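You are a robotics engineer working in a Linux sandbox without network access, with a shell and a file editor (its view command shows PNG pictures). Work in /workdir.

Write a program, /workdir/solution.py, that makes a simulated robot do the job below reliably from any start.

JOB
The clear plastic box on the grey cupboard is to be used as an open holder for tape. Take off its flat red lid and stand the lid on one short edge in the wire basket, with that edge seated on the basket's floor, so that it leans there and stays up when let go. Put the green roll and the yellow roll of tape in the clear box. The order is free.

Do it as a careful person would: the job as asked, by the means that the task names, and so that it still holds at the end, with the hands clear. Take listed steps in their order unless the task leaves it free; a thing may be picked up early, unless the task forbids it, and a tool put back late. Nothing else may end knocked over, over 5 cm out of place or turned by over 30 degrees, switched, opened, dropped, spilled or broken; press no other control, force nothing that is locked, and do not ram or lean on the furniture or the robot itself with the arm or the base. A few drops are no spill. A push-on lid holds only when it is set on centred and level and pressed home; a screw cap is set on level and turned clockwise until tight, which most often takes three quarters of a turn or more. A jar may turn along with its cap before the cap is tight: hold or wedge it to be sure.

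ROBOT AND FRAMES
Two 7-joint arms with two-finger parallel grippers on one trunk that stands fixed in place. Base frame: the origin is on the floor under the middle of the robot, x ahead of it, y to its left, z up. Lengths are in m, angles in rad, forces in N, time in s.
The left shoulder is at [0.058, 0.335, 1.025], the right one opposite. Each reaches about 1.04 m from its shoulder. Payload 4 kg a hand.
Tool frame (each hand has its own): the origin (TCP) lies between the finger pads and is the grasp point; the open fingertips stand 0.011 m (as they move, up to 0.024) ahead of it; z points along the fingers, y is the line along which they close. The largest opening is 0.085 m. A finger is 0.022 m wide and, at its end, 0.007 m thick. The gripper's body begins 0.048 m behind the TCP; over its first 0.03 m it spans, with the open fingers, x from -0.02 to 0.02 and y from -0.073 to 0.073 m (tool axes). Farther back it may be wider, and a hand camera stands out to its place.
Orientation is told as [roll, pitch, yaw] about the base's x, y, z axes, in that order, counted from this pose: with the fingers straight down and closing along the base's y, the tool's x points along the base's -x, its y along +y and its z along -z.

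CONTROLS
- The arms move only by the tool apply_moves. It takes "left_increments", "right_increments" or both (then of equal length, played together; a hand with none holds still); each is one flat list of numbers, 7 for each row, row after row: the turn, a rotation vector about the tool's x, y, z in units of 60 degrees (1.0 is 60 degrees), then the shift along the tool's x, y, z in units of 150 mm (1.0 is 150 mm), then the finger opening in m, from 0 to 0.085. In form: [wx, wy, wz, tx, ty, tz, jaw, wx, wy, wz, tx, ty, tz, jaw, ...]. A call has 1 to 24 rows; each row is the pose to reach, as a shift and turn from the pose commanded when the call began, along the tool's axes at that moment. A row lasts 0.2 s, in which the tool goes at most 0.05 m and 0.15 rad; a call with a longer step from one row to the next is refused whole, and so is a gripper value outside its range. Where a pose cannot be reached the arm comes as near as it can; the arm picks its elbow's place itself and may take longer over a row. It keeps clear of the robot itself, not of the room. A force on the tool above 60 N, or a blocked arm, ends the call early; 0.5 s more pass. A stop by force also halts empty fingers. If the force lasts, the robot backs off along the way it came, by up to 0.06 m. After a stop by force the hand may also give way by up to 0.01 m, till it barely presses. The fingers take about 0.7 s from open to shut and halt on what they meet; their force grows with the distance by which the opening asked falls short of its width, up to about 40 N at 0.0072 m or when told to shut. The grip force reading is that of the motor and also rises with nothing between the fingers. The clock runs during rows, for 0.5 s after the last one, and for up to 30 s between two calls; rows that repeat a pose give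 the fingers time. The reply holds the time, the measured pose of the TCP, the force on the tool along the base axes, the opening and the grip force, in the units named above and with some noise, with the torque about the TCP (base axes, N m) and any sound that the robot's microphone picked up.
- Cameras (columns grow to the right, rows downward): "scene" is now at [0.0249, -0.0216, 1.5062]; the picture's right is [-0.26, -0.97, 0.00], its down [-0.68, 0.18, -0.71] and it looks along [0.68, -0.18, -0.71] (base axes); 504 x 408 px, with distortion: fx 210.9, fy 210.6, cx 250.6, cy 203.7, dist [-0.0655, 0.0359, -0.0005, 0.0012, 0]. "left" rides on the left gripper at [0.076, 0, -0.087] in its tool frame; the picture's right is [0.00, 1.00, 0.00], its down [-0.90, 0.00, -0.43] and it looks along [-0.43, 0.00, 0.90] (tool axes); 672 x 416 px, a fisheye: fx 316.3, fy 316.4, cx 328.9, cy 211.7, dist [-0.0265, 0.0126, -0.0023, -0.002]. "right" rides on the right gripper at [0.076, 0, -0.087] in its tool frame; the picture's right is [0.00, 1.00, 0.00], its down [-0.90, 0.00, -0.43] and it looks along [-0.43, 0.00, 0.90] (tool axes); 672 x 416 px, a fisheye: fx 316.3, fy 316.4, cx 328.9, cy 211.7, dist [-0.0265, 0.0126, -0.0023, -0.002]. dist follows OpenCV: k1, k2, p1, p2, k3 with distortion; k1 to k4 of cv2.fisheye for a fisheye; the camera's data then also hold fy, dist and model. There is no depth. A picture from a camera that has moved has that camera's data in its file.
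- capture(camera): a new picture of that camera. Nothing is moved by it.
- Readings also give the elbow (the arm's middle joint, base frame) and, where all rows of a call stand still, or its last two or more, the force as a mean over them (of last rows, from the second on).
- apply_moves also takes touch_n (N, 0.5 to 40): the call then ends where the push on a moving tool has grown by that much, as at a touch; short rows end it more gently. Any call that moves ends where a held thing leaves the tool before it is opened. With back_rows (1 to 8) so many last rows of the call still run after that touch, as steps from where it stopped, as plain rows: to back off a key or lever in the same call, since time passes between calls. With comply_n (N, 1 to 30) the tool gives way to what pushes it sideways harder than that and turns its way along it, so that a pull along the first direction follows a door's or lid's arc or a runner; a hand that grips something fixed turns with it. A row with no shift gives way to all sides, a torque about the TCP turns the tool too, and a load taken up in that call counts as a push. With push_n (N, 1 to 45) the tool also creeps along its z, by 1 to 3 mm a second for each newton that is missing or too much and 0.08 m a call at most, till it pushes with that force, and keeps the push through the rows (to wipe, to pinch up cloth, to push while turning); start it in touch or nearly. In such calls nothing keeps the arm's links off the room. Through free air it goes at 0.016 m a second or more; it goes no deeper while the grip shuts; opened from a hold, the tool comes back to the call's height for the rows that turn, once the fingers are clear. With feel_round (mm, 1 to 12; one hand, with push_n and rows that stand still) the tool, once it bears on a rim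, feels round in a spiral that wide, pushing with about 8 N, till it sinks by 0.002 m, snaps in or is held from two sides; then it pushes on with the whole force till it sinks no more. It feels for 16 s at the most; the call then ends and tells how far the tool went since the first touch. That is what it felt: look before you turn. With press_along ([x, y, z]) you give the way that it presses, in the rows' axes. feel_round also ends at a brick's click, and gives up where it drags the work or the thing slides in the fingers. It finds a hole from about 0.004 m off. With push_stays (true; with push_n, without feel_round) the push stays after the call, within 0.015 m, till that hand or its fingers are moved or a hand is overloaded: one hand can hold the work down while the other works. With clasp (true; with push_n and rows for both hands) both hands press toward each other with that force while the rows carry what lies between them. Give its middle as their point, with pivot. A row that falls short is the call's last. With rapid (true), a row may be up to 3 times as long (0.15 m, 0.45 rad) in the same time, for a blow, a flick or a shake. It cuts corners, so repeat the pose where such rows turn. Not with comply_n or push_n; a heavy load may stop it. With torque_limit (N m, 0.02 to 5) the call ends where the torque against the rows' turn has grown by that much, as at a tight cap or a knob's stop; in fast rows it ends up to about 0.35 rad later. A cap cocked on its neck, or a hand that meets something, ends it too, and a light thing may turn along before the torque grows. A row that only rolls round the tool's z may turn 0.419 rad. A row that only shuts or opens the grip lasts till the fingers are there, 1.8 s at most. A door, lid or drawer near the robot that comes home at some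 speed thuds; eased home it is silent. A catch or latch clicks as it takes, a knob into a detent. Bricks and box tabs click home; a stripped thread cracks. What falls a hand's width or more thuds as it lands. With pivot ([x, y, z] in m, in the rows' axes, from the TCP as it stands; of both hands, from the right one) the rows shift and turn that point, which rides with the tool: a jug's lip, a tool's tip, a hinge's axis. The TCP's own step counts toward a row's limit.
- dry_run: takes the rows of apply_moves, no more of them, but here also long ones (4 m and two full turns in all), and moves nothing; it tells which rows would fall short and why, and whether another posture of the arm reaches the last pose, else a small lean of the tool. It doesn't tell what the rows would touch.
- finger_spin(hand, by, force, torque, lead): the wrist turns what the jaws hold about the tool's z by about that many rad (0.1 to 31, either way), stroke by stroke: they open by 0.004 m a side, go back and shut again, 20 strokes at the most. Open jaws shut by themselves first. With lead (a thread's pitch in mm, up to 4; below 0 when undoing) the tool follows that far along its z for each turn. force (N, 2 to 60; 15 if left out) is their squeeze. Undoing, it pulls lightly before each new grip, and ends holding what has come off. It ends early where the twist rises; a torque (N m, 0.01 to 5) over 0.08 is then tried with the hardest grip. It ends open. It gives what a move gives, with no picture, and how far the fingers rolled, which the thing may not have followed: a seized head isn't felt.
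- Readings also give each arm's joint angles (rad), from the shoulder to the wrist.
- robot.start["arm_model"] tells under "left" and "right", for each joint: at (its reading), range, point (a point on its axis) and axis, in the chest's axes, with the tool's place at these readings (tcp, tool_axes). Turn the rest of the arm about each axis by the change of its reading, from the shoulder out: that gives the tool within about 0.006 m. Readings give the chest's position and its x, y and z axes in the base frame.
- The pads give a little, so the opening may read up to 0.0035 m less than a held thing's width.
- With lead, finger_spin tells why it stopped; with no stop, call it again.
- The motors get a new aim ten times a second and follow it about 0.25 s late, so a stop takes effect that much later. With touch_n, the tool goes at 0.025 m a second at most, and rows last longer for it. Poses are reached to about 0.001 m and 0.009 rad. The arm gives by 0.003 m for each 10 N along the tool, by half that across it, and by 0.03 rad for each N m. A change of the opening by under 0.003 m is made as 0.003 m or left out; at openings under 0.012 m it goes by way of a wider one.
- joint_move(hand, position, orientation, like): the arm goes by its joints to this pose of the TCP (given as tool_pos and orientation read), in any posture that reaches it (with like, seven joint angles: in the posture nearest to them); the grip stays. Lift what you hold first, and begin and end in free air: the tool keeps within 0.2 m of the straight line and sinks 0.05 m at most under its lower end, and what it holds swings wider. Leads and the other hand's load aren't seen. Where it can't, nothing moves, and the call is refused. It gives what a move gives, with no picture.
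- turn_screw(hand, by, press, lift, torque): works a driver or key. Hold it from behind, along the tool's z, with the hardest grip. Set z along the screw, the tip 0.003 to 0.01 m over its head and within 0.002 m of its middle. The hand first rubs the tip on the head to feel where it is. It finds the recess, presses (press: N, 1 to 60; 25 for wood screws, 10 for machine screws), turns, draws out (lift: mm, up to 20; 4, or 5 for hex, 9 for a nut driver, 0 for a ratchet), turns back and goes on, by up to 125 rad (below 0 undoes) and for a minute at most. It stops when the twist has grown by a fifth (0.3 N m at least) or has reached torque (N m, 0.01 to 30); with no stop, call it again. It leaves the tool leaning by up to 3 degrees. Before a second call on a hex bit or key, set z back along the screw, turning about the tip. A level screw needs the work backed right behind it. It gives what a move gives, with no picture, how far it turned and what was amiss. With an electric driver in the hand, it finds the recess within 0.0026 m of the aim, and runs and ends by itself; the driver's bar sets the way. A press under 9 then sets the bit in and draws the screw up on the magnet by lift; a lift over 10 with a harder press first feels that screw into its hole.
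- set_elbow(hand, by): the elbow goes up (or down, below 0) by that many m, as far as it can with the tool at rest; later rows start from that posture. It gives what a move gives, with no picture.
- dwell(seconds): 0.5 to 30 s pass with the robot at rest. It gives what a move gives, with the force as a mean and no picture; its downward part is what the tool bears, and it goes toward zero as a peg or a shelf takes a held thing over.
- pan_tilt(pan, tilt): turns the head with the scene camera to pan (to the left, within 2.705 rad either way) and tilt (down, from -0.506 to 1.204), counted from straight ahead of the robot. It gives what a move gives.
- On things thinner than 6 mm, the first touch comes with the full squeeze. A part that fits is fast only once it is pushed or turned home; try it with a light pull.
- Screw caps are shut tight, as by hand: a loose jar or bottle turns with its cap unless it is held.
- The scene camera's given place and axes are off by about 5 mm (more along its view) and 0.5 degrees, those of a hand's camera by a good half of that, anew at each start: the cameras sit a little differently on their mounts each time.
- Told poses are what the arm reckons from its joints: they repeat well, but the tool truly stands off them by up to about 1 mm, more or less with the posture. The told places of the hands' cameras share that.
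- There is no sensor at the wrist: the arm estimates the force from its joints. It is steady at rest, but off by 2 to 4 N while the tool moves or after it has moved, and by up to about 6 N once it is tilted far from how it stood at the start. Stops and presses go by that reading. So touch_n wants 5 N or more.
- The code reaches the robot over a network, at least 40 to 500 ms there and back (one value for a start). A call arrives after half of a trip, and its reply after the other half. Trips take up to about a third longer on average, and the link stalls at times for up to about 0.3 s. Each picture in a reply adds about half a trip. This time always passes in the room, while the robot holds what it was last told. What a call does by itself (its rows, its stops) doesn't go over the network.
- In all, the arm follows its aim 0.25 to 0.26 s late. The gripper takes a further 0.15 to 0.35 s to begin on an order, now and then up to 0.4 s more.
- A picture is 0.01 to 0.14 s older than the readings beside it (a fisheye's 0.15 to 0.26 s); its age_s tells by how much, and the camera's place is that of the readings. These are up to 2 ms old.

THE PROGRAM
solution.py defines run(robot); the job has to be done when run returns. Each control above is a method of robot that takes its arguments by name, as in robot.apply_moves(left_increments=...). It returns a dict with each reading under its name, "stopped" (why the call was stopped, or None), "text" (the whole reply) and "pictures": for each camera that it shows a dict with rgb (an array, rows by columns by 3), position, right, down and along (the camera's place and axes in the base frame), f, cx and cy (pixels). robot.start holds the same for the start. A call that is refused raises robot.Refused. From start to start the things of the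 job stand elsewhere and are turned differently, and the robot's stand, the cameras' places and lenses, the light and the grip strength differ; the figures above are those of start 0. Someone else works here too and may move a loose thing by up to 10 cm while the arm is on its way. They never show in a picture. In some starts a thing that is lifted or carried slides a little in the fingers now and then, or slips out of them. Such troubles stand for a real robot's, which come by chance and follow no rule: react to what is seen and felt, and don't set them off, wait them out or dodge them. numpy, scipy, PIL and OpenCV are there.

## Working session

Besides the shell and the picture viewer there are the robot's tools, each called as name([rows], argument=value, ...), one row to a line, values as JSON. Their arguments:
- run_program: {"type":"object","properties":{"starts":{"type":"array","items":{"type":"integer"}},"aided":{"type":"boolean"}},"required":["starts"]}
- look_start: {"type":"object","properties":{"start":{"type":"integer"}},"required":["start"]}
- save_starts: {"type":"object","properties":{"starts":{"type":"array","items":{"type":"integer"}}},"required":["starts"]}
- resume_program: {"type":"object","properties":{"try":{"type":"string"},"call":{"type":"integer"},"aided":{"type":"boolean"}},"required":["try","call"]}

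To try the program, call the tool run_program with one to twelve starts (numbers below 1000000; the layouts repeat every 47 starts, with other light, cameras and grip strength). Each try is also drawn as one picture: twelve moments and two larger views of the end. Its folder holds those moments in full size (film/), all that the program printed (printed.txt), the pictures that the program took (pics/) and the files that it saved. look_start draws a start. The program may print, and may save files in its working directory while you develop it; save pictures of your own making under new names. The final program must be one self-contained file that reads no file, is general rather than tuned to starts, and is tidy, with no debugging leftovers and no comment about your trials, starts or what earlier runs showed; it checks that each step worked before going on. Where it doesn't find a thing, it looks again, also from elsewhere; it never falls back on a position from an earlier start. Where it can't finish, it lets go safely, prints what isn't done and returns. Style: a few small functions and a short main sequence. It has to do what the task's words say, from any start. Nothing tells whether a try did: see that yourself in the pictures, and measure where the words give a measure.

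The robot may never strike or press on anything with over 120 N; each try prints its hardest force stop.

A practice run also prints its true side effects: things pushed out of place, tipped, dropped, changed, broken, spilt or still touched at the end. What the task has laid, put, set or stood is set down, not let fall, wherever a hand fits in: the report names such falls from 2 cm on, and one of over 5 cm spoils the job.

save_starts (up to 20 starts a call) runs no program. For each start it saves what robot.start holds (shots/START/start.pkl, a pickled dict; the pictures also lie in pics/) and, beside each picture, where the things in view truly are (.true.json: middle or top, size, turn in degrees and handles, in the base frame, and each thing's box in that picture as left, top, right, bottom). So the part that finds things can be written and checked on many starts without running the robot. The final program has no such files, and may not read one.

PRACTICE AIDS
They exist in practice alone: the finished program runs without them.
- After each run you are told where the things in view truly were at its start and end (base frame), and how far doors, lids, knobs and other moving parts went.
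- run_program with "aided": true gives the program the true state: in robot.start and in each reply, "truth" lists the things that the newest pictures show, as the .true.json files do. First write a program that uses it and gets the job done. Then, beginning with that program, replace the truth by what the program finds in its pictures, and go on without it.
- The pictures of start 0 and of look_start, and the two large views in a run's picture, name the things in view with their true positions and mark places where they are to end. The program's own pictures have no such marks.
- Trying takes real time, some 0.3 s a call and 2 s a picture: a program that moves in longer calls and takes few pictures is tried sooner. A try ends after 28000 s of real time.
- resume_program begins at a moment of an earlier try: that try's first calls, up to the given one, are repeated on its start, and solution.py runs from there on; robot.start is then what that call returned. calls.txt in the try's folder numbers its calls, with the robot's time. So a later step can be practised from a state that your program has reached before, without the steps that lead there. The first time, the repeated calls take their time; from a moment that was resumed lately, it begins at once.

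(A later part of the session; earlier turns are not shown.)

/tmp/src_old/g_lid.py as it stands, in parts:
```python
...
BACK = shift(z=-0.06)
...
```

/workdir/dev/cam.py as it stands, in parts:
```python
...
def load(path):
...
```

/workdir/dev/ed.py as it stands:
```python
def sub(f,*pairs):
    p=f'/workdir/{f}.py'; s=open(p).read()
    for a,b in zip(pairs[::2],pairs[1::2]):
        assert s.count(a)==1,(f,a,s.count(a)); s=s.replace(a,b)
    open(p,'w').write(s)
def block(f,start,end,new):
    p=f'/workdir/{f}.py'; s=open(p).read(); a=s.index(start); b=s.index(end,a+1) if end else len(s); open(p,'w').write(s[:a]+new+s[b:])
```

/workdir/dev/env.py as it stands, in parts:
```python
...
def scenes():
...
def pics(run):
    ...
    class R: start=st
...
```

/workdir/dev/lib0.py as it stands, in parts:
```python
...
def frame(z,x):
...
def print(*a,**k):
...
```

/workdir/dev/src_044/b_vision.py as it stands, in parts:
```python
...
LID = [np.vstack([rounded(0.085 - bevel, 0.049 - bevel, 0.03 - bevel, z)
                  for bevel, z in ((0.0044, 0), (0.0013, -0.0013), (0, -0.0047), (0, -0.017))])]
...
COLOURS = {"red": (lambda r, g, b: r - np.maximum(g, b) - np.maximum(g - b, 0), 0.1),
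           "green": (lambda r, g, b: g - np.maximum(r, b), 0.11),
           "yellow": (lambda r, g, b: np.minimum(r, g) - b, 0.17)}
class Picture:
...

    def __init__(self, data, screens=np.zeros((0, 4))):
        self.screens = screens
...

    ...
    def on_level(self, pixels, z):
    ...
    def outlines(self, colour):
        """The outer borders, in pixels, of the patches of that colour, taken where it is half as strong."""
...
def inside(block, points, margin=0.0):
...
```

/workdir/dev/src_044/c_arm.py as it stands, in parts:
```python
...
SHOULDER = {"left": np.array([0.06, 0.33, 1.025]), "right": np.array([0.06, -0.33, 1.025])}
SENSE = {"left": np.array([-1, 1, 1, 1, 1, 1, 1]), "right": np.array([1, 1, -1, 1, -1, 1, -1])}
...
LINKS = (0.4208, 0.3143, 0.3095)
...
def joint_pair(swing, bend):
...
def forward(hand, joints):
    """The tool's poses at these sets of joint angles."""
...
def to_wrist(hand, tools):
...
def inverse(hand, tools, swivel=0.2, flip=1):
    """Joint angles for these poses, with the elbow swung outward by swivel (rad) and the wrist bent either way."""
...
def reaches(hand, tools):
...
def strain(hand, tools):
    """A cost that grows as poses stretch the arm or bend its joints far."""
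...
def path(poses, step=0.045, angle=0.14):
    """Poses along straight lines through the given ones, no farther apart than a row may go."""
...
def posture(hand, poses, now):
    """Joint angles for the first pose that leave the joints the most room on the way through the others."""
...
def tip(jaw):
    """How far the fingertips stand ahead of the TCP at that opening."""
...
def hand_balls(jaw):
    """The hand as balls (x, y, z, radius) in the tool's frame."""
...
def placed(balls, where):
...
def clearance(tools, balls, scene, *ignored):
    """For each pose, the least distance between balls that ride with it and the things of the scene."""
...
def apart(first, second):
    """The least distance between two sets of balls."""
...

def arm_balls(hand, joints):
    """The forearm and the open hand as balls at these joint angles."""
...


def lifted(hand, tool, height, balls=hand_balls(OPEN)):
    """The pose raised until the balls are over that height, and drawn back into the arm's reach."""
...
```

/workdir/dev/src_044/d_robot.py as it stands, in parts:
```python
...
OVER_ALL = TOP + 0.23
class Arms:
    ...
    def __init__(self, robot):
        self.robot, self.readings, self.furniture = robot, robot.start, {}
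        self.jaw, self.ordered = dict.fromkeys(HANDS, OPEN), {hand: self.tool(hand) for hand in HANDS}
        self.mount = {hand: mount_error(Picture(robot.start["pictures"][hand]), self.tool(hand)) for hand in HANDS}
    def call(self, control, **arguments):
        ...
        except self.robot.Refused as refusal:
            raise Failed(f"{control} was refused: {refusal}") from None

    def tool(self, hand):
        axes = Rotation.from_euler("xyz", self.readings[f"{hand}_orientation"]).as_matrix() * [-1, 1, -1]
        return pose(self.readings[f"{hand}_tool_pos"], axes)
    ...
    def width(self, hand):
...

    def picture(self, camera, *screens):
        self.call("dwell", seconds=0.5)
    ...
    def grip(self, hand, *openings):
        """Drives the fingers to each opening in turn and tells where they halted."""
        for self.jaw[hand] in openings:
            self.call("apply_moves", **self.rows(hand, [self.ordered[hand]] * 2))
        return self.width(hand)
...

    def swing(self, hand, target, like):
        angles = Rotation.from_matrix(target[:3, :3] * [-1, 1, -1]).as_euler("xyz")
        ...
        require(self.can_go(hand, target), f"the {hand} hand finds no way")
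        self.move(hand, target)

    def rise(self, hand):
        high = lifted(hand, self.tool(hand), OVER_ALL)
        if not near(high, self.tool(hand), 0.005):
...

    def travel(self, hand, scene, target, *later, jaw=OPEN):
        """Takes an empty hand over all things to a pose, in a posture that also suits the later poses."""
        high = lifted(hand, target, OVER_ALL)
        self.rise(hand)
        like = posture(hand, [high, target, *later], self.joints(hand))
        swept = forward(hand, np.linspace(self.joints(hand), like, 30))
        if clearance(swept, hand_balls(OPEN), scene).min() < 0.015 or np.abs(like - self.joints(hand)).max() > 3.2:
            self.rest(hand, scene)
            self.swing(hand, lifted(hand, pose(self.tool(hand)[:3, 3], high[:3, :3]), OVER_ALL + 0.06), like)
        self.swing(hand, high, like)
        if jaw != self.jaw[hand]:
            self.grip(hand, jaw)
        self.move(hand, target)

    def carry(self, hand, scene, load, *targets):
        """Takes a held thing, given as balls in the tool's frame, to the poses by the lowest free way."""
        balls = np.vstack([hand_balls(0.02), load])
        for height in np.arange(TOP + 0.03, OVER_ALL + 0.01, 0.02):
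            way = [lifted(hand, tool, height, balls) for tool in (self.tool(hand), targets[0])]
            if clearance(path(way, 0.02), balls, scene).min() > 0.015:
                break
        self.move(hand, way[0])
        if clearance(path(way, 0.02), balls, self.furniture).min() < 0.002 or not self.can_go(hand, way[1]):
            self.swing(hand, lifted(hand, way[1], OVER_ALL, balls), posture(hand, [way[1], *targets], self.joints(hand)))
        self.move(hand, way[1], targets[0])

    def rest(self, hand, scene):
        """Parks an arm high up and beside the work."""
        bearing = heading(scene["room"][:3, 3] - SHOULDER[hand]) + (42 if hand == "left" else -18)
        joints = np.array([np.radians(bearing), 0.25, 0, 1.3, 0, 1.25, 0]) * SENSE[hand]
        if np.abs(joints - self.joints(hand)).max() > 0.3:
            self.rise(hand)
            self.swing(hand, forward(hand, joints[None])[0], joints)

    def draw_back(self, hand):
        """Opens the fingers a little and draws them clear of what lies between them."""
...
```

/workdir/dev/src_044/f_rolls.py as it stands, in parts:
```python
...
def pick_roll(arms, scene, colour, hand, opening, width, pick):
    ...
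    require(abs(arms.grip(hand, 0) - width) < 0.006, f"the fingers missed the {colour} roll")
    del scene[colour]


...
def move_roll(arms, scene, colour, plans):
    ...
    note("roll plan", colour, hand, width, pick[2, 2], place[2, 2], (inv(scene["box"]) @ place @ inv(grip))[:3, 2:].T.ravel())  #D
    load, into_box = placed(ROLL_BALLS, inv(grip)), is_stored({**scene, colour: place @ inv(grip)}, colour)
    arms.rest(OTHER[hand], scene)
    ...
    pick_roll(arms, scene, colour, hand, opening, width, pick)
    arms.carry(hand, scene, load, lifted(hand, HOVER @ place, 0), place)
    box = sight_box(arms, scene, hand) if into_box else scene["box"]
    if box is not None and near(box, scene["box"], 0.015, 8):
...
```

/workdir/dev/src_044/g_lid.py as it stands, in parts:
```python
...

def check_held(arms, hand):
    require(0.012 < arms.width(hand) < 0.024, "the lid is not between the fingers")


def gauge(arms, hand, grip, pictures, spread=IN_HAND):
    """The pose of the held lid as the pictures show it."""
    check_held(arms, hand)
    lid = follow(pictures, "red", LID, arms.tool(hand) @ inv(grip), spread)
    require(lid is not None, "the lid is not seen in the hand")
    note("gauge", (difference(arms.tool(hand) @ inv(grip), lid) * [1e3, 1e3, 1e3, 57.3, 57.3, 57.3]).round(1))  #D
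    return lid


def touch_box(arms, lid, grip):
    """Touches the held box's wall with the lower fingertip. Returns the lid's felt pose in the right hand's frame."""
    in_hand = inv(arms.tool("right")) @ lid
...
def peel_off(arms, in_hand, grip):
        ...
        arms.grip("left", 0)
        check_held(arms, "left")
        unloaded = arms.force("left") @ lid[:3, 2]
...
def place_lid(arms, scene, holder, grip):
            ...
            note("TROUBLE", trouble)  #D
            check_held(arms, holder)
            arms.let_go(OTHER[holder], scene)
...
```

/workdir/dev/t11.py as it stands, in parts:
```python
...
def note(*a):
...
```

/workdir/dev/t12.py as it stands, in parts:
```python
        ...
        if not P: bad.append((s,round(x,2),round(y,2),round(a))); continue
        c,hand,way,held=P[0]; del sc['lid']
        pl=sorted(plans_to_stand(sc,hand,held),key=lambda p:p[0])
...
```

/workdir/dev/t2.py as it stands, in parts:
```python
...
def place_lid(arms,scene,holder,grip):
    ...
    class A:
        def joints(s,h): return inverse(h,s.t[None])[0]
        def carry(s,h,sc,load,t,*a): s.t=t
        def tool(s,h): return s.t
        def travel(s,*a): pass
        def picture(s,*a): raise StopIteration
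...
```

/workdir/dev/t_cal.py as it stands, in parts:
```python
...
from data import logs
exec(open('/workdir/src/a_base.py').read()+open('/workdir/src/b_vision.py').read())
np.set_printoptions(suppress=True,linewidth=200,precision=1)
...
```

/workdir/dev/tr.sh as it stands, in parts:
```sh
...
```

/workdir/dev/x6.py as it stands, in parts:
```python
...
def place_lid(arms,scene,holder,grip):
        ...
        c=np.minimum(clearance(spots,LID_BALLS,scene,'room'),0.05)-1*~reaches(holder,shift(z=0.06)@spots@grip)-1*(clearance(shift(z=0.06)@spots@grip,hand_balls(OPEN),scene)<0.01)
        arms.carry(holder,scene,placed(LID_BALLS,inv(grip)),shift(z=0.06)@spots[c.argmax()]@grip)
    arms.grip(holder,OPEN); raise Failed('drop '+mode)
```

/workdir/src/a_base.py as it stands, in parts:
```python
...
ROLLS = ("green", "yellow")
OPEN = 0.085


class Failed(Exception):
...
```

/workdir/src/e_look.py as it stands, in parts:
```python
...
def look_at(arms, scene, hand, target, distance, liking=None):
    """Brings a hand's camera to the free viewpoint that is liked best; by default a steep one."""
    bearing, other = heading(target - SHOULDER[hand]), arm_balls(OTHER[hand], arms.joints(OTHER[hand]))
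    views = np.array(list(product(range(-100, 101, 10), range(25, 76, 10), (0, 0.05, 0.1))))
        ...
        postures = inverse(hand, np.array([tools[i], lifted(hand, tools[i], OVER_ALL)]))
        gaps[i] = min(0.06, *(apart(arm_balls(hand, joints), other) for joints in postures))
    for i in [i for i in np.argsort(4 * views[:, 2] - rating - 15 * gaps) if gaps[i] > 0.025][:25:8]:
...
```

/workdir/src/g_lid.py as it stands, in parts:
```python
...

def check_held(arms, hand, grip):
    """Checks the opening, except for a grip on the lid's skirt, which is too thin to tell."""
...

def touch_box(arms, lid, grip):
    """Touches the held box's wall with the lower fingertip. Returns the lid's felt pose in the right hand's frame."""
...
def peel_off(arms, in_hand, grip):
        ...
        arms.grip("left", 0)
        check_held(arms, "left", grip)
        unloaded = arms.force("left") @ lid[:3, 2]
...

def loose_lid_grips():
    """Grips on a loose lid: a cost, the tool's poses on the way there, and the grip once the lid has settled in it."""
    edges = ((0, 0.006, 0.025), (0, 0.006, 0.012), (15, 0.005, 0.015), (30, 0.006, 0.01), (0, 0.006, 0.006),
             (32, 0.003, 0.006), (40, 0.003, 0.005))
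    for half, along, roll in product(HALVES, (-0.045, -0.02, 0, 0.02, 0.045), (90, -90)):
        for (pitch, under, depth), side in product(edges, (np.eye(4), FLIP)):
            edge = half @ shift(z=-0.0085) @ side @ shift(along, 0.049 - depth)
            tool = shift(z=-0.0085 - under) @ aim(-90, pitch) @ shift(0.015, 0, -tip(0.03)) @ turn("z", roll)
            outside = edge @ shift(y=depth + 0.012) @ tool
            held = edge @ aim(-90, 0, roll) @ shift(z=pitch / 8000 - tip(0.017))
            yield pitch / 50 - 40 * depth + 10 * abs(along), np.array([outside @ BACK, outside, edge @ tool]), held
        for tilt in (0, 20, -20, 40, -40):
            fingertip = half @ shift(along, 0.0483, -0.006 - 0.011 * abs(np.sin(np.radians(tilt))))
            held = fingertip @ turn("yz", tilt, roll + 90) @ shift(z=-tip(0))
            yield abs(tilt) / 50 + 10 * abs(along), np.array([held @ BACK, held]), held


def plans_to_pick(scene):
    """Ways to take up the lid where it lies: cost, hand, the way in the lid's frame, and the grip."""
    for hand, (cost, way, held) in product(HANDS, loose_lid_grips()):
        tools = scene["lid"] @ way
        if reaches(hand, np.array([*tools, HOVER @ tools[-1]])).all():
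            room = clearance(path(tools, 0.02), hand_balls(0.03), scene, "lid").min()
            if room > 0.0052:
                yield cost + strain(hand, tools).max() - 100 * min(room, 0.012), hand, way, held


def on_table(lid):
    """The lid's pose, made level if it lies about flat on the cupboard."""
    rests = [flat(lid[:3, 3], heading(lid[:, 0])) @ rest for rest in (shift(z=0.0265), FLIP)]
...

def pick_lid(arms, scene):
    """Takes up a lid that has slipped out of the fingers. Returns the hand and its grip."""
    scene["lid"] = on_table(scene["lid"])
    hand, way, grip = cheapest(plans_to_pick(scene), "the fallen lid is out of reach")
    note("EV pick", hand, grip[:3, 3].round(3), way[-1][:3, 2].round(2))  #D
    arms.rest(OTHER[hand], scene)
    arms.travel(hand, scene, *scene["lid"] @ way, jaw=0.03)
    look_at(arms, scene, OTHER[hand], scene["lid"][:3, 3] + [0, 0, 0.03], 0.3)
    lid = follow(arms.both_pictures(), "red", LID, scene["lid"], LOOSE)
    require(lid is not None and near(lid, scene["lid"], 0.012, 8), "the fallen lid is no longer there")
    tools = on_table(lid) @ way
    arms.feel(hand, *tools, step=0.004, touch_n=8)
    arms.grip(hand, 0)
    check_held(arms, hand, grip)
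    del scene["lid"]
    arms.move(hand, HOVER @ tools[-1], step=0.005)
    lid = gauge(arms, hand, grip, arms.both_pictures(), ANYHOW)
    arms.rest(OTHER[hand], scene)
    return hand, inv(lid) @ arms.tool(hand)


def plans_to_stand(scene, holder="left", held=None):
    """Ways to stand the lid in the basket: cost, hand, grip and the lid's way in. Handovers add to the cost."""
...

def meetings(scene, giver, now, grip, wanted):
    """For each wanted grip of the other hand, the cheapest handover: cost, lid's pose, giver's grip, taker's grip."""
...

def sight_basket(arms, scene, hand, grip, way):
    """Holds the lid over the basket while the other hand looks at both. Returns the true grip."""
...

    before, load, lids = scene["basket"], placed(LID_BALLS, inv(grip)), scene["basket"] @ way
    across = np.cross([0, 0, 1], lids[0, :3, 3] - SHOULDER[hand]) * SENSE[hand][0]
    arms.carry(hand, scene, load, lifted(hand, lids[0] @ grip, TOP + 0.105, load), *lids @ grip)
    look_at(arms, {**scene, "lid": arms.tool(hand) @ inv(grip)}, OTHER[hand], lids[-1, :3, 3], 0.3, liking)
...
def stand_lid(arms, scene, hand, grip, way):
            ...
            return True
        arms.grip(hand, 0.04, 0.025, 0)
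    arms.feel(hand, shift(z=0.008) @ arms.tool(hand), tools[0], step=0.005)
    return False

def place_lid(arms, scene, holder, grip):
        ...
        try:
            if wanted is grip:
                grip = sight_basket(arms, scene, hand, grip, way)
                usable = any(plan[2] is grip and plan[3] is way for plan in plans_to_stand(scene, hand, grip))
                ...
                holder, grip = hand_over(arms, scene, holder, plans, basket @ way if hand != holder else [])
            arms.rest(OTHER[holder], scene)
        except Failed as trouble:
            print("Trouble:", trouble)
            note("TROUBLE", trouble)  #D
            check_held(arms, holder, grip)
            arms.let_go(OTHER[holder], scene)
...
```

```bash
cd /workdir && dev/tr.sh 045_start9 200 | awk '$1>=149 && $1<=154'; cat > /tmp/e.py <<'EOF'
exec(open('/workdir/dev/ed.py').read())
block('src/c_arm','def arm_balls','def lifted','''def arm_balls(hand, postures, load=NO_BALLS):
    """The forearm, the open hand and its load as balls, at all these sets of joint angles."""
    tools, q, balls = forward(hand, postures), (postures * SENSE[hand]).T, np.vstack([hand_balls(OPEN), load])
    forearms = np.vstack(SHOULDER[hand] + np.linspace(LINKS[0] * joint_pair(*q[:2])[..., 2], to_wrist(hand, tools), 7))
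    return np.vstack([*(placed(balls, tool) for tool in tools), np.c_[forearms, np.full(len(forearms), 0.05)]])


def routes(start, end):
    """Chains of postures in short steps from one to another: the straight one first, then ever wider detours."""
    for detour in sorted(product((0, 0.3, -0.3), (0, -0.2, -0.45), [0], (0, 0.3, -0.3), [0], [0], [0]), key=norm):
        count = max(int(np.abs(end - start)[:6].max()) + 1, 3 * any(detour))
        share = np.linspace(0, 1, count + 1)[:, None]
        yield start + share * (end - start) + np.sin(np.pi * share) * detour


''')
sub('src/a_base','OPEN = 0.085\n','OPEN = 0.085\nNO_BALLS = np.zeros((0, 4))\n')
sub('src/b_vision','screens=np.zeros((0, 4))','screens=NO_BALLS')
sub('src/d_robot','''        self.robot, self.readings, self.furniture = robot, robot.start, {}
''','''        self.robot, self.readings, self.furniture, self.load = robot, robot.start, {}, dict.fromkeys(HANDS, NO_BALLS)
''','''    def picture(self, camera''','''    def balls(self, hand):
        return arm_balls(hand, self.joints(hand)[None], self.load[hand])

    def hold(self, hand, balls, where):
        """Notes that a hand holds a thing of that shape, which is now at that pose."""
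        self.load[hand] = placed(balls, inv(self.tool(hand)) @ where)

    def picture(self, camera''','''        for self.jaw[hand] in openings:
''','''        self.load[hand] = NO_BALLS
        for self.jaw[hand] in openings:
''','''            raise Failed(f"{control} was refused: {refusal}") from None
''','''            raise Failed(f"{control} was refused: {refusal}") from None
        if "is now the measured one" in self.readings["text"]:
            self.ordered = {hand: self.tool(hand) for hand in HANDS}
''')
block('src/d_robot','    def swing','    def rise','''    def route(self, hand, scene, end):
        """Postures that lead to a last one, clear of all things and of the other arm."""
        def room(postures):
            balls = arm_balls(hand, postures, self.load[hand])
            return min(clearance(pose()[None], balls, scene)[0], apart(balls, other) / 2, 0.035)

        other, rated = self.balls(OTHER[hand]), []
        for chain in routes(self.joints(hand), end):
            free = room(np.vstack(np.linspace(chain[:-1], chain[1:], 10)))
            if free > max(0.85 * room(chain[[0, -1]]), 0.005):
                return chain[1:]
            rated += [(-free, chain[1:])] * int(free > 0.005)
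        return cheapest(rated, f"the {hand} arm finds no free way")[0]

    def swing(self, hand, scene, target, like):
        """Moves an arm by its joints to a pose in that posture; on a straight line where the robot refuses that."""
        chain = self.route(hand, scene, like)
        for joints, tool in zip(chain, [*forward(hand, chain)[:-1], target]):
            angles = Rotation.from_matrix(tool[:3, :3] * [-1, 1, -1]).as_euler("xyz").tolist()
            try:
                self.call("joint_move", hand=hand, position=tool[:3, 3].tolist(), orientation=angles, like=joints.tolist())
            except Failed:
                self.move(hand, tool)
            self.ordered[hand] = tool if near(tool, self.tool(hand), 0.003, 1) else self.tool(hand)
            require(not self.readings["stopped"], f"the {hand} arm was stopped")

''')
block('src/d_robot','    def travel','    def draw_back','''    def travel(self, hand, scene, target, *later, jaw=OPEN):
        """Takes an empty hand over all things to a pose, in a posture that also suits the later poses."""
        high = lifted(hand, target, OVER_ALL)
        self.rise(hand)
        self.swing(hand, scene, high, posture(hand, [high, target, *later], self.joints(hand)))
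        self.move(hand, target)
        if jaw != self.jaw[hand]:
            self.grip(hand, jaw)

    def carry(self, hand, scene, target, *later):
        """Takes a held thing to a pose by the lowest free way."""
        balls = np.vstack([hand_balls(0.02), self.load[hand]])
        for height in np.arange(TOP + 0.03, OVER_ALL + 0.01, 0.02):
            way = [lifted(hand, tool, height, balls) for tool in (self.tool(hand), target)]
            if clearance(path(way, 0.02), balls, scene).min() > 0.015:
                break
        self.move(hand, way[0])
        if clearance(path(way, 0.02), balls, self.furniture).min() < 0.002 or not self.can_go(hand, way[1]):
            high = lifted(hand, way[1], OVER_ALL, balls)
            self.move(hand, lifted(hand, way[0], OVER_ALL, balls))
            self.swing(hand, scene, high, posture(hand, [high, target, *later], self.joints(hand)))
        self.move(hand, way[1], target)

    def rest(self, hand, scene):
        """Parks an arm high up and beside the work."""
        bearing = heading(scene["room"][:3, 3] - SHOULDER[hand]) + (42 if hand == "left" else -18)
        joints = np.array([np.radians(bearing), 0.25, 0, 1.3, 0, 1.25, 0]) * SENSE[hand]
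        if np.abs(joints - self.joints(hand)).max() > 0.3:
            self.rise(hand)
            self.swing(hand, scene, forward(hand, joints[None])[0], joints)

''')
sub('src/d_robot','''        self.move(hand, target)
        if jaw != self.jaw[hand]:
            self.grip(hand, jaw)
''','''        if jaw != self.jaw[hand]:
            self.grip(hand, jaw)
        self.move(hand, target)
''')
sub('src/e_look','arm_balls(OTHER[hand], arms.joints(OTHER[hand]))','arms.balls(OTHER[hand])',
'min(0.06, *(apart(arm_balls(hand, joints), other) for joints in postures))','min(0.06, apart(arm_balls(hand, postures), other))')
sub('src/f_rolls','''    del scene[colour]
''','''    arms.hold(hand, ROLL_BALLS, scene.pop(colour))
''','load, into_box = placed(ROLL_BALLS, inv(grip)), is_stored','into_box = is_stored',
'''    arms.carry(hand, scene, load, lifted(hand, HOVER @ place, 0), place)
    box =''','''    arms.carry(hand, scene, lifted(hand, HOVER @ place, 0), place)
    box =''','arms.carry(hand, scene, load,','arms.carry(hand, scene,')
block('src/g_lid','def check_held','def touch_box','''def check_held(arms, hand):
    require(0.002 < arms.width(hand) < 0.028, "the lid is not between the fingers")


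def gauge(arms, hand, grip, pictures, spread=IN_HAND):
    """The pose of the held lid as the pictures show it."""
    check_held(arms, hand)
    lid = follow(pictures, "red", LID, arms.tool(hand) @ inv(grip), spread)
    require(lid is not None, "the lid is not seen in the hand")
    note("gauge", (difference(arms.tool(hand) @ inv(grip), lid) * [1e3, 1e3, 1e3, 57.3, 57.3, 57.3]).round(1))  #D
    arms.hold(hand, LID_BALLS, lid)
    return lid


''')
sub('src/g_lid','check_held(arms, "left", grip)','check_held(arms, "left")','check_held(arms, holder, grip)','check_held(arms, holder)')
block('src/g_lid','def loose_lid_grips','def on_table','''def loose_lid_grips():
    """Grips on a loose lid, across its long edge or on its skirt: a cost and the tool's poses on the way there."""
    edges = ((0, 0.006, 0.025), (0, 0.006, 0.012), (15, 0.005, 0.015), (30, 0.006, 0.01), (0, 0.006, 0.006),
             (20, 0.003, 0.006), (32, 0.003, 0.006), (42, 0.003, 0.005))
    for half, along, roll in product(HALVES, (-0.045, -0.02, 0, 0.02, 0.045), (90, -90)):
        for (pitch, under, depth), side, yaw in product(edges, (np.eye(4), FLIP), (0, 25, -25, 50, -50)):
            edge = half @ shift(z=-0.0085) @ side @ shift(along, 0.049 - depth, -0.0085 - under)
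            if yaw * along > 1:
                edge = edge @ shift(np.sign(along) * 0.01, depth - 0.03) @ turn("z", -yaw) @ shift(y=0.03 - depth)
            elif yaw and pitch:
                continue
            tool = aim(-90 - yaw * (yaw * along <= 1), pitch) @ shift(0.015, 0, -tip(0.03)) @ turn("z", roll)
            outside = edge @ shift(y=depth + 0.015) @ tool
            yield (pitch + abs(yaw)) / 50 - 40 * depth + 10 * abs(along), np.array([outside @ BACK, outside, edge @ tool])
        for tilt in (0, 20, -20, 40, -40):
            tool = half @ shift(along, 0.048, -0.006 - abs(tilt) / 6000) @ turn("yz", tilt, roll + 90) @ shift(z=-tip(0))
            yield abs(tilt) / 50 + 10 * abs(along), np.array([tool @ BACK, tool])


def plans_to_pick(scene, *ignored):
    """Ways to take up the lid where it lies: cost, hand and the tool's poses in the lid's frame."""
    for hand, (cost, way) in product(HANDS, loose_lid_grips()):
        tools = scene["lid"] @ way
        room = clearance(np.array([*tools, HOVER @ tools[-1]]), hand_balls(0.03), scene, "lid", *ignored).min()
        if room > 0.005 and reaches(hand, np.array([*tools, HOVER @ tools[-1]])).all():
            yield cost + strain(hand, tools).max() - 100 * min(room, 0.012), hand, way


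''')
block('src/g_lid','def pick_lid','def plans_to_stand','''def pick_lid(arms, scene):
    """Takes up a lid that has slipped out of the fingers. Returns the hand and its grip."""
    scene["lid"] = on_table(scene["lid"])
    hand, way = cheapest(plans_to_pick(scene), "the fallen lid is out of reach")
    note("EV pick", hand, way[-1][:3, 3].round(3), way[-1][:3, 2].round(2))  #D
    arms.rest(OTHER[hand], scene)
    arms.travel(hand, scene, *scene["lid"] @ way, jaw=0.03)
    look_at(arms, scene, OTHER[hand], scene["lid"][:3, 3] + [0, 0, 0.03], 0.3)
    lid = follow(arms.both_pictures(), "red", LID, scene["lid"], LOOSE)
    require(lid is not None and near(lid, scene["lid"], 0.012, 8), "the fallen lid is no longer there")
    tools = on_table(lid) @ way
    arms.feel(hand, *tools, step=0.004, touch_n=8)
    arms.grip(hand, 0)
    check_held(arms, hand)
    del scene["lid"]
    arms.move(hand, HOVER @ tools[-1], step=0.005)
    grip = inv(gauge(arms, hand, way[-1], arms.both_pictures(), ANYHOW)) @ arms.tool(hand)
    return hand, grip


''')
block('src/g_lid','def meetings','def sight_basket','''def gets_away(hand, lid, grip, other_grip):
    """Whether a hand can draw back from its grip and rise, clear of the lid and of the arm that holds it."""
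    back = lid @ grip @ BACK
    swept = arm_balls(hand, inverse(hand, path([back, back, lifted(hand, back, OVER_ALL)], 0.025)))
    holder = arm_balls(OTHER[hand], inverse(OTHER[hand], lid @ other_grip[None]))
    return apart(swept, holder) > 0.012 and apart(swept, placed(LID_BALLS, lid)) > 0.004


def meetings(scene, giver, now, grip, wanted):
    """For each wanted grip of the other hand, the cheapest handover: cost, lid's pose, giver's grip, taker's grip."""
    taker, lids = OTHER[giver], scene["room"] @ MEETINGS
    lids = lids[can_take(scene, giver, lids @ grip, 0.02)]
    lids = lids[clearance(lids, LID_BALLS, scene) > 0.02]
    ways = difference(now, lids @ grip)
    costs = 2 * norm(ways[:, :3], axis=1) + norm(ways[:, 3:], axis=1) + strain(giver, lids @ grip)
    costs += ~inside(CUPBOARD, apply(inv(scene["room"]), lids[:, :3, 3]) * [1, 1, 0.5], -0.07)
    for new, twist in product(wanted, HALVES):
        gap, tools = apart(placed(PINCHING, twist @ new), placed(PINCHING, grip)), lids @ twist @ new
        able = np.flatnonzero(gap > 0.012 and can_take(scene, taker, tools, 0.025))
        total = costs + strain(taker, tools) - 40 * min(gap, 0.02)
        for i in able[total[able].argsort()][:30]:
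            if gets_away(taker, lids[i], twist @ new, grip) and gets_away(giver, lids[i], grip, twist @ new):
                yield total[i], lids[i] @ twist, twist @ grip, new
                break


def plans_to_hand_over(scene, giver, now, grip, hand, wanted):
    """Next handovers on the way to that hand and grip; a hand changes its own grip by way of the other one."""
    if giver != hand:
        return meetings(scene, giver, now, grip, [wanted])
    return [(cost + 0.7 * back[0], lid, old, new) for cost, lid, old, new in meetings(scene, giver, now, grip, LID_GRIPS)
            for back in meetings(scene, OTHER[giver], lid @ new, new, [wanted])]


def hand_over(arms, scene, giver, plans, later):
    """Passes the lid to the other hand, which is to take it through the later poses. Returns its holder and grip."""
    taker, (lid, grip, new) = OTHER[giver], cheapest(plans, "the lid cannot change hands")
    note("handover", apply(inv(scene["room"]), lid[:3, 3]), lid[:3, 0], lid[:3, 2])  #D
    arms.carry(giver, scene, lid @ grip)
    arms.travel(taker, scene, lid @ new @ BACK, lid @ new, *(stage @ new for stage in later))
    lid = gauge(arms, giver, grip, arms.both_pictures(), LOOSE)
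    grip = inv(lid) @ arms.tool(giver)
    if apart(placed(PINCHING, new), placed(PINCHING, grip)) < 0.007 or not can_take(scene, taker, lid @ new[None], 0.008):
        note("EV replan")  #D
        return giver, grip
    arms.grip(taker, 0.045)
    arms.move(taker, lid @ new @ BACK, lid @ new, step=0.012)
    arms.grip(taker, 0)
    check_held(arms, taker)
    arms.hold(taker, LID_BALLS, lid)
    arms.grip(giver, 0.045)
    arms.feel(giver, arms.tool(giver) @ BACK, step=0.005, touch_n=15)
    arms.grip(giver, OPEN)
    return taker, new


''')
EOF
git -C /workdir status >/dev/null 2>&1; grep -n "ready" dev/src_044/g_lid.py dev/src_040/g_lid.py; python dev/t2.py > /tmp/t2_before.txt; cat /tmp/t2_before.txt | cut -c1-170
```

```text
149 t358.9 pl>carry>mv right p[0.5269,-0.0219,0.976] F[1.2,0.8,-2.3] w0.0205 g44.3
150 tNone pl>carry>can_go right every row is in reach
151 t361.1 pl>carry>mv right p[0.5331,-0.121,0.945] F[0.3,3.2,-2.5] w0.0 g32.8 STOP row 6 (right hand): the held thing left the tool X{'stopped in row 6 (right hand)': 'the held thing left the tool; t
152 t362.4 let_go>grip left p[0.5519,0.5046,1.1479] F[0.0,-0.6,0.6] w0.0848 g0.1
153 t364.2 let_go>draw_back>grip right p[0.533,-0.1209,0.9451] F[0.3,3.2,-2.6] w0.03 g0.1
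154 t367.6 let_go>draw_back>feel right p[0.4994,-0.0894,0.9837] F[1.0,3.7,-3.8] w0.03 g0.1
dev/src_044/g_lid.py:198:    ready = lid @ new @ BACK
dev/src_044/g_lid.py:199:    way = [lifted(taker, ready, OVER_ALL), ready, lid @ new, *(stage @ new for stage in later)]
dev/src_040/g_lid.py:164:    ready = lid @ new @ BACK
dev/src_040/g_lid.py:165:    arms.travel(taker, scene, lifted(taker, ready, OVER_ALL), ready, lid @ new, *(stage @ new for stage in later))
0 1s tip12/-25N ho[-20,16,15] V[-30.  25.   0.]2.29/0.060 stand/r store:g/r/-2.4/t20 store:y/r/-0.8/t14
1 4s ASIDE:y/l/-3.3/t0 SHOVE:box/l/18/-21 tip12/-25 ho[-4,4,15] ho[-4,4,15] V[-20.    25.     0.05]1.96/0.050 stand/l store:g/l/-2.8/t0 store:y/l/-1.5/t29
2 1s tip12/-25 ho[-4,16,15] V[-40.  45.   0.]2.51/0.060 stand/r store:g/r/-2.6/t12 store:y/r/-1.3/t17
3 1s tip12/-25N ho[-4,16,15] V[-40.   25.    0.1]2.22/0.053 stand/r store:g/r/-2.5/t14 store:y/r/-1.4/t17
4 4s tip12/-25N ho[-4,10,15] ho[-4,10,15] V[30. 35.  0.]2.47/0.060 stand/l store:g/l/-2.2/t20 store:y/l/-0.8/t10
5 1s ASIDE:y/r/-3.3/t0 tip12/-25N ho[-20,16,15] V[-40.  35.   0.]2.64/0.060 stand/r store:g/r/-2.5/t14 store:y/r/-1.4/t17
6 2s ASIDE:g/r/-3.2/t0 tip12/-25 ho[-4,16,15] V[-50.    35.     0.05]2.41/0.055 stand/r store:g/r/-2.3/t25 store:y/l/-1.4/t14
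7 1s tip12/-25 ho[-20,16,15] V[-50.  35.   0.]2.59/0.060 stand/r store:g/r/-2.6/t12 store:y/r/-1.3/t17
8 3s tip12/-25N ho[-4,4,15] ho[-4,4,15] V[20. 35.  0.]2.64/0.060 stand/l store:g/l/-2.2/t20 store:y/l/0.7/t14
9 1s tip12/-25 ho[-4,16,15] V[-60.    35.     0.05]2.43/0.060 stand/r store:g/l/-2.0/t16 store:y/l/-1.4/t14
10 4s ASIDE:g/r/-3.2/t0 tip12/-25N ho[-4,10,15] ho[-4,10,15] V[30. 35.  0.]2.46/0.058 stand/l store:g/l/-2.2/t20 store:y/l/-0.8/t14
11 1s ASIDE:y/r/-3.2/t0 tip12/-25 ho[-4,16,15] V[-50.    25.     0.05]2.30/0.058 stand/r store:g/r/-1.9/t17 store:y/r/-1.1/t12
12 1s tip12/-25 ho[-20,16,15] V[-50.  25.   0.]2.52/0.060 stand/r store:g/l/-2.5/t6 store:y/l/-1.1/t12
13 2s ASIDE:g/r/-3.2/t0 tip12/-25 ho[-20,16,15] V[-50.  35.   0.]2.61/0.060 stand/r store:g/r/-2.6/t14 store:y/r/-1.4/t14
14 4s tip12/-25N ho[-4,10,15] ho[-4,10,15] V[30. 35.  0.]2.47/0.059 stand/l store:g/r/-2.6/t18 store:y/r/-1.3/t17
15 4s ASIDE:g/l/-3.3/t0 tip12/-25 ho[-4,10,15] ho[-4,4,15] V[ 0. 35.  0.]2.51/0.060 stand/l store:g/l/-2.5/t6 store:y/l/-1.0/t14
16 4s SHOVE:box/l/0/-21 ASIDE:g/l/-3.1/t0 tip12/-25 ho[-12,4,15] ho[-12,4,15] V[10.  25.   0.1]2.43/0.060 stand/l store:g/l/-2.8/t0 store:y/l/-1.4/t14
17 1s ASIDE:y/l/-3.3/t0 tip12/-25 ho[-4,16,15] V[-40.   35.    0.1]2.23/0.029 stand/r store:g/r/-2.0/t16 store:y/r/-1.4/t14
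18 1s tip12/-25N ho[-4,16,15] V[-50.   35.    0.1]2.33/0.060 stand/r store:g/r/-2.3/t25 store:y/r/-0.8/t14
19 3s ASIDE:g/r/-3.2/t0 tip12/-25N ho[-4,4,15] ho[-4,4,15] V[30. 35.  0.]2.57/0.060 stand/l store:g/r/-2.5/t20 store:y/r/-0.8/t14
20 1s tip21/-25 ho[-4,16,15] V[10. 35.  0.]2.51/0.060 stand/r store:g/r/-2.6/t18 store:y/r/-0.9/t14
21 1s tip12/-25 ho[-4,16,15] V[-40.  35.   0.]2.49/0.049 stand/r store:g/l/-1.5/t29 store:y/r/-0.9/t12
22 4s SHOVE:box/r/35/21 ASIDE:g/lW/-2.2/t0 tip12/-25 ho[-4,10,15] ho[-4,10,15] V[30. 35.  0.]2.48/0.060 stand/l store:g/r/-2.2/t14 store:y/l/-1.4/t14
23 1s tip12/-25 ho[-20,16,15] V[-40.  25.   0.]2.39/0.060 stand/r store:g/r/-2.6/t12 store:y/r/-1.4/t14
24 1s tip12/-25 ho[-20,16,15] V[-50.  35.   0.]2.54/0.060 stand/r store:g/r/-2.6/t12 store:y/l/-1.4/t14
25 1s ASIDE:y/r/-3.3/t0 tip12/-25 ho[-20,16,15] V[-50.  35.   0.]2.57/0.060 stand/r store:g/r/-2.5/t14 store:y/r/-1.1/t12
26 3s tip12/-25 ho[-4,10,15] ho[-4,10,15] V[20. 35.  0.]2.58/0.060 stand/l store:g/r/-2.6/t18 store:y/r/-1.0/t17
27 1s ASIDE:y/r/-3.2/t0 tip18/-25 ho[-4,16,15] V[-30.  45.   0.]2.50/0.060 stand/r store:g/l/-2.6/t14 store:y/l/-1.4/t14
28 1s ASIDE:y/r/-3.2/t0 tip12/-25N ho[-4,16,15] V[-20.  35.   0.]2.51/0.060 stand/r store:g/r/-2.6/t12 store:y/r/-1.3/t17
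29 1s ASIDE:y/r/-3.2/t0 tip12/-25 ho[-20,16,15] V[-40.  25.   0.]2.43/0.060 stand/r store:g/r/-2.6/t14 store:y/r/-1.4/t14
30 3s tip12/-25N ho[-4,10,15] ho[-4,10,15] V[30. 35.  0.]2.53/0.060 stand/l store:g/r/-2.6/t12 store:y/r/-1.3/t17
31 1s ASIDE:y/r/-3.2/t0 tip12/-25N ho[-4,16,15] V[-40.  25.   0.]2.45/0.060 stand/r store:g/r/-2.2/t29 store:y/r/-0.8/t14
32 1s tip12/-25N ho[-20,16,15] V[-30.  25.   0.]2.48/0.060 stand/r store:g/l/-1.8/t24 store:y/r/-0.8/t14
33 2s tip12/-25 ho[-4,16,15] V[-50.  45.   0.]2.51/0.060 stand/r store:g/l/-2.6/t14 store:y/l/-1.4/t14
```

```bash
cd /workdir && python /tmp/e.py && cat > /tmp/e2.py <<'EOF'
exec(open('/workdir/dev/ed.py').read())
block('src/g_lid','def loose_lid_grips','def plans_to_pick','''def loose_lid_grips():
    """Grips on a loose lid, across its edge or on its skirt: a cost and the tool's poses on the way there."""
    places = ((0.01, 0), (0.04, 0), (0.055, 25), (0.055, 50))
    pinches = ((0, 0.006, 0.025), (0, 0.006, 0.012), (15, 0.005, 0.015), (30, 0.006, 0.01), (0, 0.006, 0.006),
               (20, 0.003, 0.006), (32, 0.003, 0.006), (42, 0.003, 0.005))
    for half, end, (along, yaw), roll in product(HALVES, (1, -1), places, (90, -90)):
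        edge = half @ shift(end * along, 0.019, -0.0085) @ turn("z", -end * yaw) @ shift(y=0.03)
        cost = 10 * along + yaw / 100
        for side, (pitch, under, depth) in product((pose(), turn("y", 180)), pinches):
            tool = shift(z=-0.0085 - under) @ aim(-90, pitch) @ shift(0.015, 0, -tip(0.03)) @ turn("z", roll)
            way = [shift(y=0.012) @ tool @ BACK, shift(y=0.012) @ tool, shift(y=-depth) @ tool]
            yield cost + pitch / 50 - 40 * depth, edge @ side @ np.array(way)
        for tilt in (0, 20, -20, 40, -40):
            tool = edge @ shift(0, -0.001, 0.0025 - abs(tilt) / 6000) @ turn("yz", tilt, roll + 90) @ shift(z=-tip(0))
            yield cost + abs(tilt) / 50, np.array([tool @ BACK, tool])


''')
sub('src/g_lid','''    arms.travel(taker, scene, lid @ new @ BACK, lid @ new, *(stage @ new for stage in later))
''','''    ready = lid @ new @ BACK
    arms.travel(taker, scene, lifted(taker, ready, OVER_ALL), ready, lid @ new, *(stage @ new for stage in later))
''','''    grip = inv(gauge(arms, hand, way[-1], arms.both_pictures(), ANYHOW)) @ arms.tool(hand)
    return hand, grip
''','''    return hand, inv(gauge(arms, hand, way[-1], arms.both_pictures(), ANYHOW)) @ arms.tool(hand)
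''','''    before, load, lids = scene["basket"], placed(LID_BALLS, inv(grip)), scene["basket"] @ way''','''    before, load, lids = scene["basket"], arms.load[hand], scene["basket"] @ way''',
'arms.carry(hand, scene, load, lifted','arms.carry(hand, scene, lifted',
'''        try:
            if wanted is grip:''','''        try:
            arms.rest(OTHER[holder], scene)
            if wanted is grip:''','''            arms.rest(OTHER[holder], scene)
        except''','''        except''','''        arms.grip(hand, 0.04, 0.025, 0)
''','''        arms.grip(hand, 0.04, 0.025, 0)
        arms.hold(hand, LID_BALLS, seated)
''')
sub('dev/t2','''        def carry(s,h,sc,load,t,*a): s.t=t''','''        def carry(s,h,sc,t,*a): s.t=t
        load={hand:placed(LID_BALLS,inv(grip))}
        def balls(s,h): return arm_balls(h,s.joints(h)[None],s.load[h])''')
sub('dev/t12','c,hand,way,held=P[0];','c,hand,way=P[0]; held=way[-1];')
sub('dev/x6','arms.carry(holder,scene,placed(LID_BALLS,inv(grip)),','arms.carry(holder,scene,')
EOF
python /tmp/e2.py; python dev/t2.py > /tmp/t2_after.txt 2>&1; diff <(cut -d' ' -f1,3- /tmp/t2_before.txt) <(cut -d' ' -f1,3- /tmp/t2_after.txt) | grep '^[<>]' | sed 's/store.*//' | cut -c1-170; cut -d' ' -f2 /tmp/t2_after.txt | tr '\n' ' '
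```

```text
1s 5s 2s 1s 4s 1s 2s 2s 4s 1s 4s 1s 1s 2s 4s 4s 4s 1s 1s 3s 1s 1s 5s 1s 1s 2s 4s 2s 2s 2s 3s 1s 1s 2s 
```

```bash
cd /workdir && dev/tr.sh 045_start9 160 | grep -E "survey.*PIC|fit spot|fit follow|SCENE" | sed -n 1,40p; python - <<'EOF'
exec(open('/workdir/dev/v1.py').read())
show([('045_start9',[9,10,11,12])],('green',),2)
EOF
```

```text
# fit spot 1.0 (([0.7844, 0.0413, 0.868 ]), (50.5), ([ 0., -0.,  1.]))
6 tNone survey>both_pictures>picture left PIC1
8 tNone survey>both_pictures>picture right PIC2
# fit spot 0.788 (([0.8698, 0.0108, 0.8   ]), (52.0), ([ 0., -0.,  1.]))
# fit spot 0.814 (([ 0.4434, -0.036 ,  0.8   ]), (72.9), ([-0., -0.,  1.]))
# fit spot_all 2.203 (([0.8282, 0.1776, 0.8   ]), (50.0), ([0., 0., 1.]))
# fit spot 1.0 (([0.758 , 0.0421, 0.868 ]), (49.6), ([ 0., -0.,  1.]))
# SCENE green[31, -85, 0]y2z1.00 yellow[-277, 214, 0]y22z1.00 basket[133, 53, 0]y-0z1.00 lid[-16, 21, 68]y-1z1.00 box[-16, 21, 0]y-1z1.00 missing 
# fit follow 0.968 (([0.7562, 0.0425, 0.8693]), (49.8), ([0.  , 0.01, 1.  ]))
# fit follow 0.8 (([0.768 , 0.0349, 0.8741]), (50.2), ([-0.  ,  0.19,  0.98]))
# fit follow 0.984 (([0.7727, 0.0288, 0.928 ]), (50.0), ([0.  , 0.19, 0.98]))
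56 tNone survey>both_pictures>picture left PIC9
58 tNone survey>both_pictures>picture right PIC10
# fit spot 0.65 (([0.8659, 0.0133, 0.8   ]), (23.6), ([0., 0., 1.]))
# fit spot 0.766 (([0.424 , 0.0123, 0.8212]), (49.2), ([-0.04, -0.9 ,  0.43]))
# fit follow 0.779 (([0.424 , 0.0126, 0.8208]), (49.3), ([-0.04, -0.9 ,  0.43]))
# fit spot 0.812 (([ 0.4429, -0.0388,  0.8   ]), (39.2), ([-0., -0.,  1.]))
# fit spot_all 2.192 (([0.8287, 0.1776, 0.8   ]), (50.0), ([0., 0., 1.]))
# fit spot_all 0.368 (([0.7577, 0.0412, 0.8   ]), (48.8), ([0., 0., 1.]))
# SCENE green[-239, 235, 21]y-0z0.43 yellow[-266, 187, 0]y-10z1.00 basket[149, 34, 0]y0z1.00 box[-1, 2, 0]y0z1.00 lid[-1, -28, 73]y-3z0.97 missing 
70 tNone survey>both_pictures>picture left PIC11
72 tNone survey>both_pictures>picture right PIC12
# fit spot 0.692 (([0.8669, 0.0137, 0.8   ]), (19.4), ([-0.,  0.,  1.]))
# fit spot 0.692 (([ 0.4431, -0.0358,  0.8   ]), (86.1), ([-0.,  0.,  1.]))
# fit spot_all 2.171 (([0.828 , 0.1768, 0.8   ]), (50.0), ([0., 0., 1.]))
# fit spot_all 0.393 (([0.7577, 0.0412, 0.8   ]), (48.8), ([0., 0., 1.]))
# SCENE green[49, -101, 0]y-30z1.00 yellow[-263, 189, 0]y37z1.00 basket[148, 34, 0]y0z1.00 box[-1, 2, 0]y0z1.00 lid[-1, -28, 74]y-3z0.97 missing 
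84 tNone survey>both_pictures>picture left PIC13
86 tNone survey>both_pictures>picture right PIC14
# fit spot 0.684 (([0.8666, 0.0139, 0.8   ]), (20.7), ([-0.,  0.,  1.]))
# fit spot 0.681 (([ 0.443 , -0.0358,  0.8   ]), (62.3), ([-0., -0.,  1.]))
# fit spot_all 2.189 (([0.8287, 0.1776, 0.8   ]), (50.0), ([0., 0., 1.]))
# fit spot_all 0.368 (([0.7577, 0.0412, 0.8   ]), (48.8), ([0., 0., 1.]))
# SCENE green[49, -101, 0]y-29z1.00 yellow[-264, 189, 0]y13z1.00 basket[149, 34, 0]y0z1.00 box[-1, 2, 0]y0z1.00 lid[-1, -28, 74]y-3z0.97 missing 
# fit follow 0.895 (([0.7796, 0.0218, 0.8714]), (47.4), ([0.01, 0.23, 0.97]))
# fit follow 0.822 (([0.7823, 0.0194, 0.9517]), (47.1), ([-0.  ,  0.32,  0.95]))
122 tNone survey>both_pictures>picture left PIC19
124 tNone survey>both_pictures>picture right PIC20
# fit spot 0.906 (([0.8673, 0.0135, 0.8   ]), (29.6), ([-0., -0.,  1.]))
# fit spot 0.709 (([ 0.4427, -0.0355,  0.8   ]), (114.3), ([-0.,  0.,  1.]))
```

View /workdir/m.png

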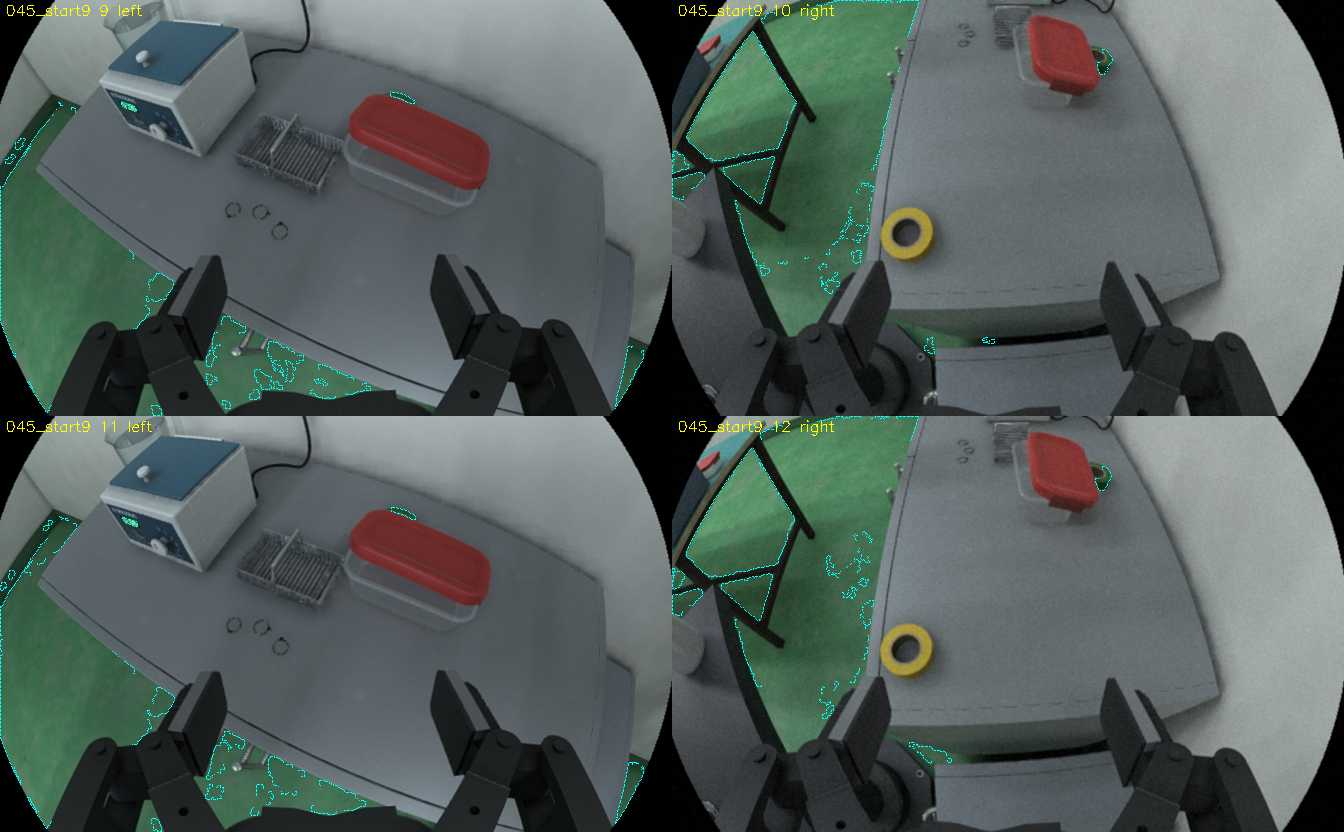

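```bash
cd /workdir && cat > dev/t13.py <<'EOF'
exec(open('/workdir/dev/env.py').read())
import re
S=dict(scenes()); seen=set()
for d in sorted(glob.glob('/workdir/runs/04[0-5]*'))[::-1]:
    run=d.split('/')[-1]; s=int(run.split('start')[1])
    if s in seen: continue
    seen.add(s); P=pics(run); room=S[s]['room']; ks=[int(k) for k in re.findall(r'survey>\S+ left PIC(\d+)',open(d+'/trace.txt').read())]; R=[];F=[]; sh={c:[] for c in ROLLS}
    for k in ks:
      rolls=np.array([t['centre'] for p in P[k:k+2] for t in p.all if 'tape' in t['name']])
      for p in P[k:k+2]:
        ratio=COLOURS['green'][0](*p.rgb.transpose(2,0,1))/(p.rgb.sum(axis=2)+30)
        for o in p.outlines('green'):
            m=cv2.fillConvexPoly(np.zeros(ratio.shape,np.uint8),cv2.convexHull(o.astype(np.int32)),1)>0; v=np.percentile(ratio[m],90)
            g=p.on_level(o,0.81); size=np.ptp(g,axis=0).max()
            if norm(rolls-g.mean(axis=0),axis=1).min()<0.03:
                if size>0.04: R.append(v)
            elif 0.035<size<0.13 and inside(CUPBOARD,apply(inv(room),g.mean(axis=0)),0.04): F.append(v)
      for c in ROLLS:
        M=[]; note=lambda *a: M.append(a[2]); find_roll(P[k:k+2],room,c); sh[c].append(M[0])
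    print(run,'roll %.2f-%.2f'%(min(R),max(R)),'floor',len(F),'%.2f'%max(F,default=0),*(np.round(sh[c],2) for c in ROLLS),flush=True)
EOF
python dev/t13.py
```

```text
045_start9 roll 0.16-0.20 floor 34 0.16 [0.79 0.65 0.69 0.68 0.91 0.88] [0.81 0.81 0.69 0.68 0.7  0.69]Traceback (most recent call last):
  File "/workdir/dev/t13.py", line 15, in <module>
    if norm(rolls-g.mean(axis=0),axis=1).min()<0.03:
            ~~~~~^~~~~~~~~~~~~~~
ValueError: operands could not be broadcast together with shapes (0,) (3,) 
```

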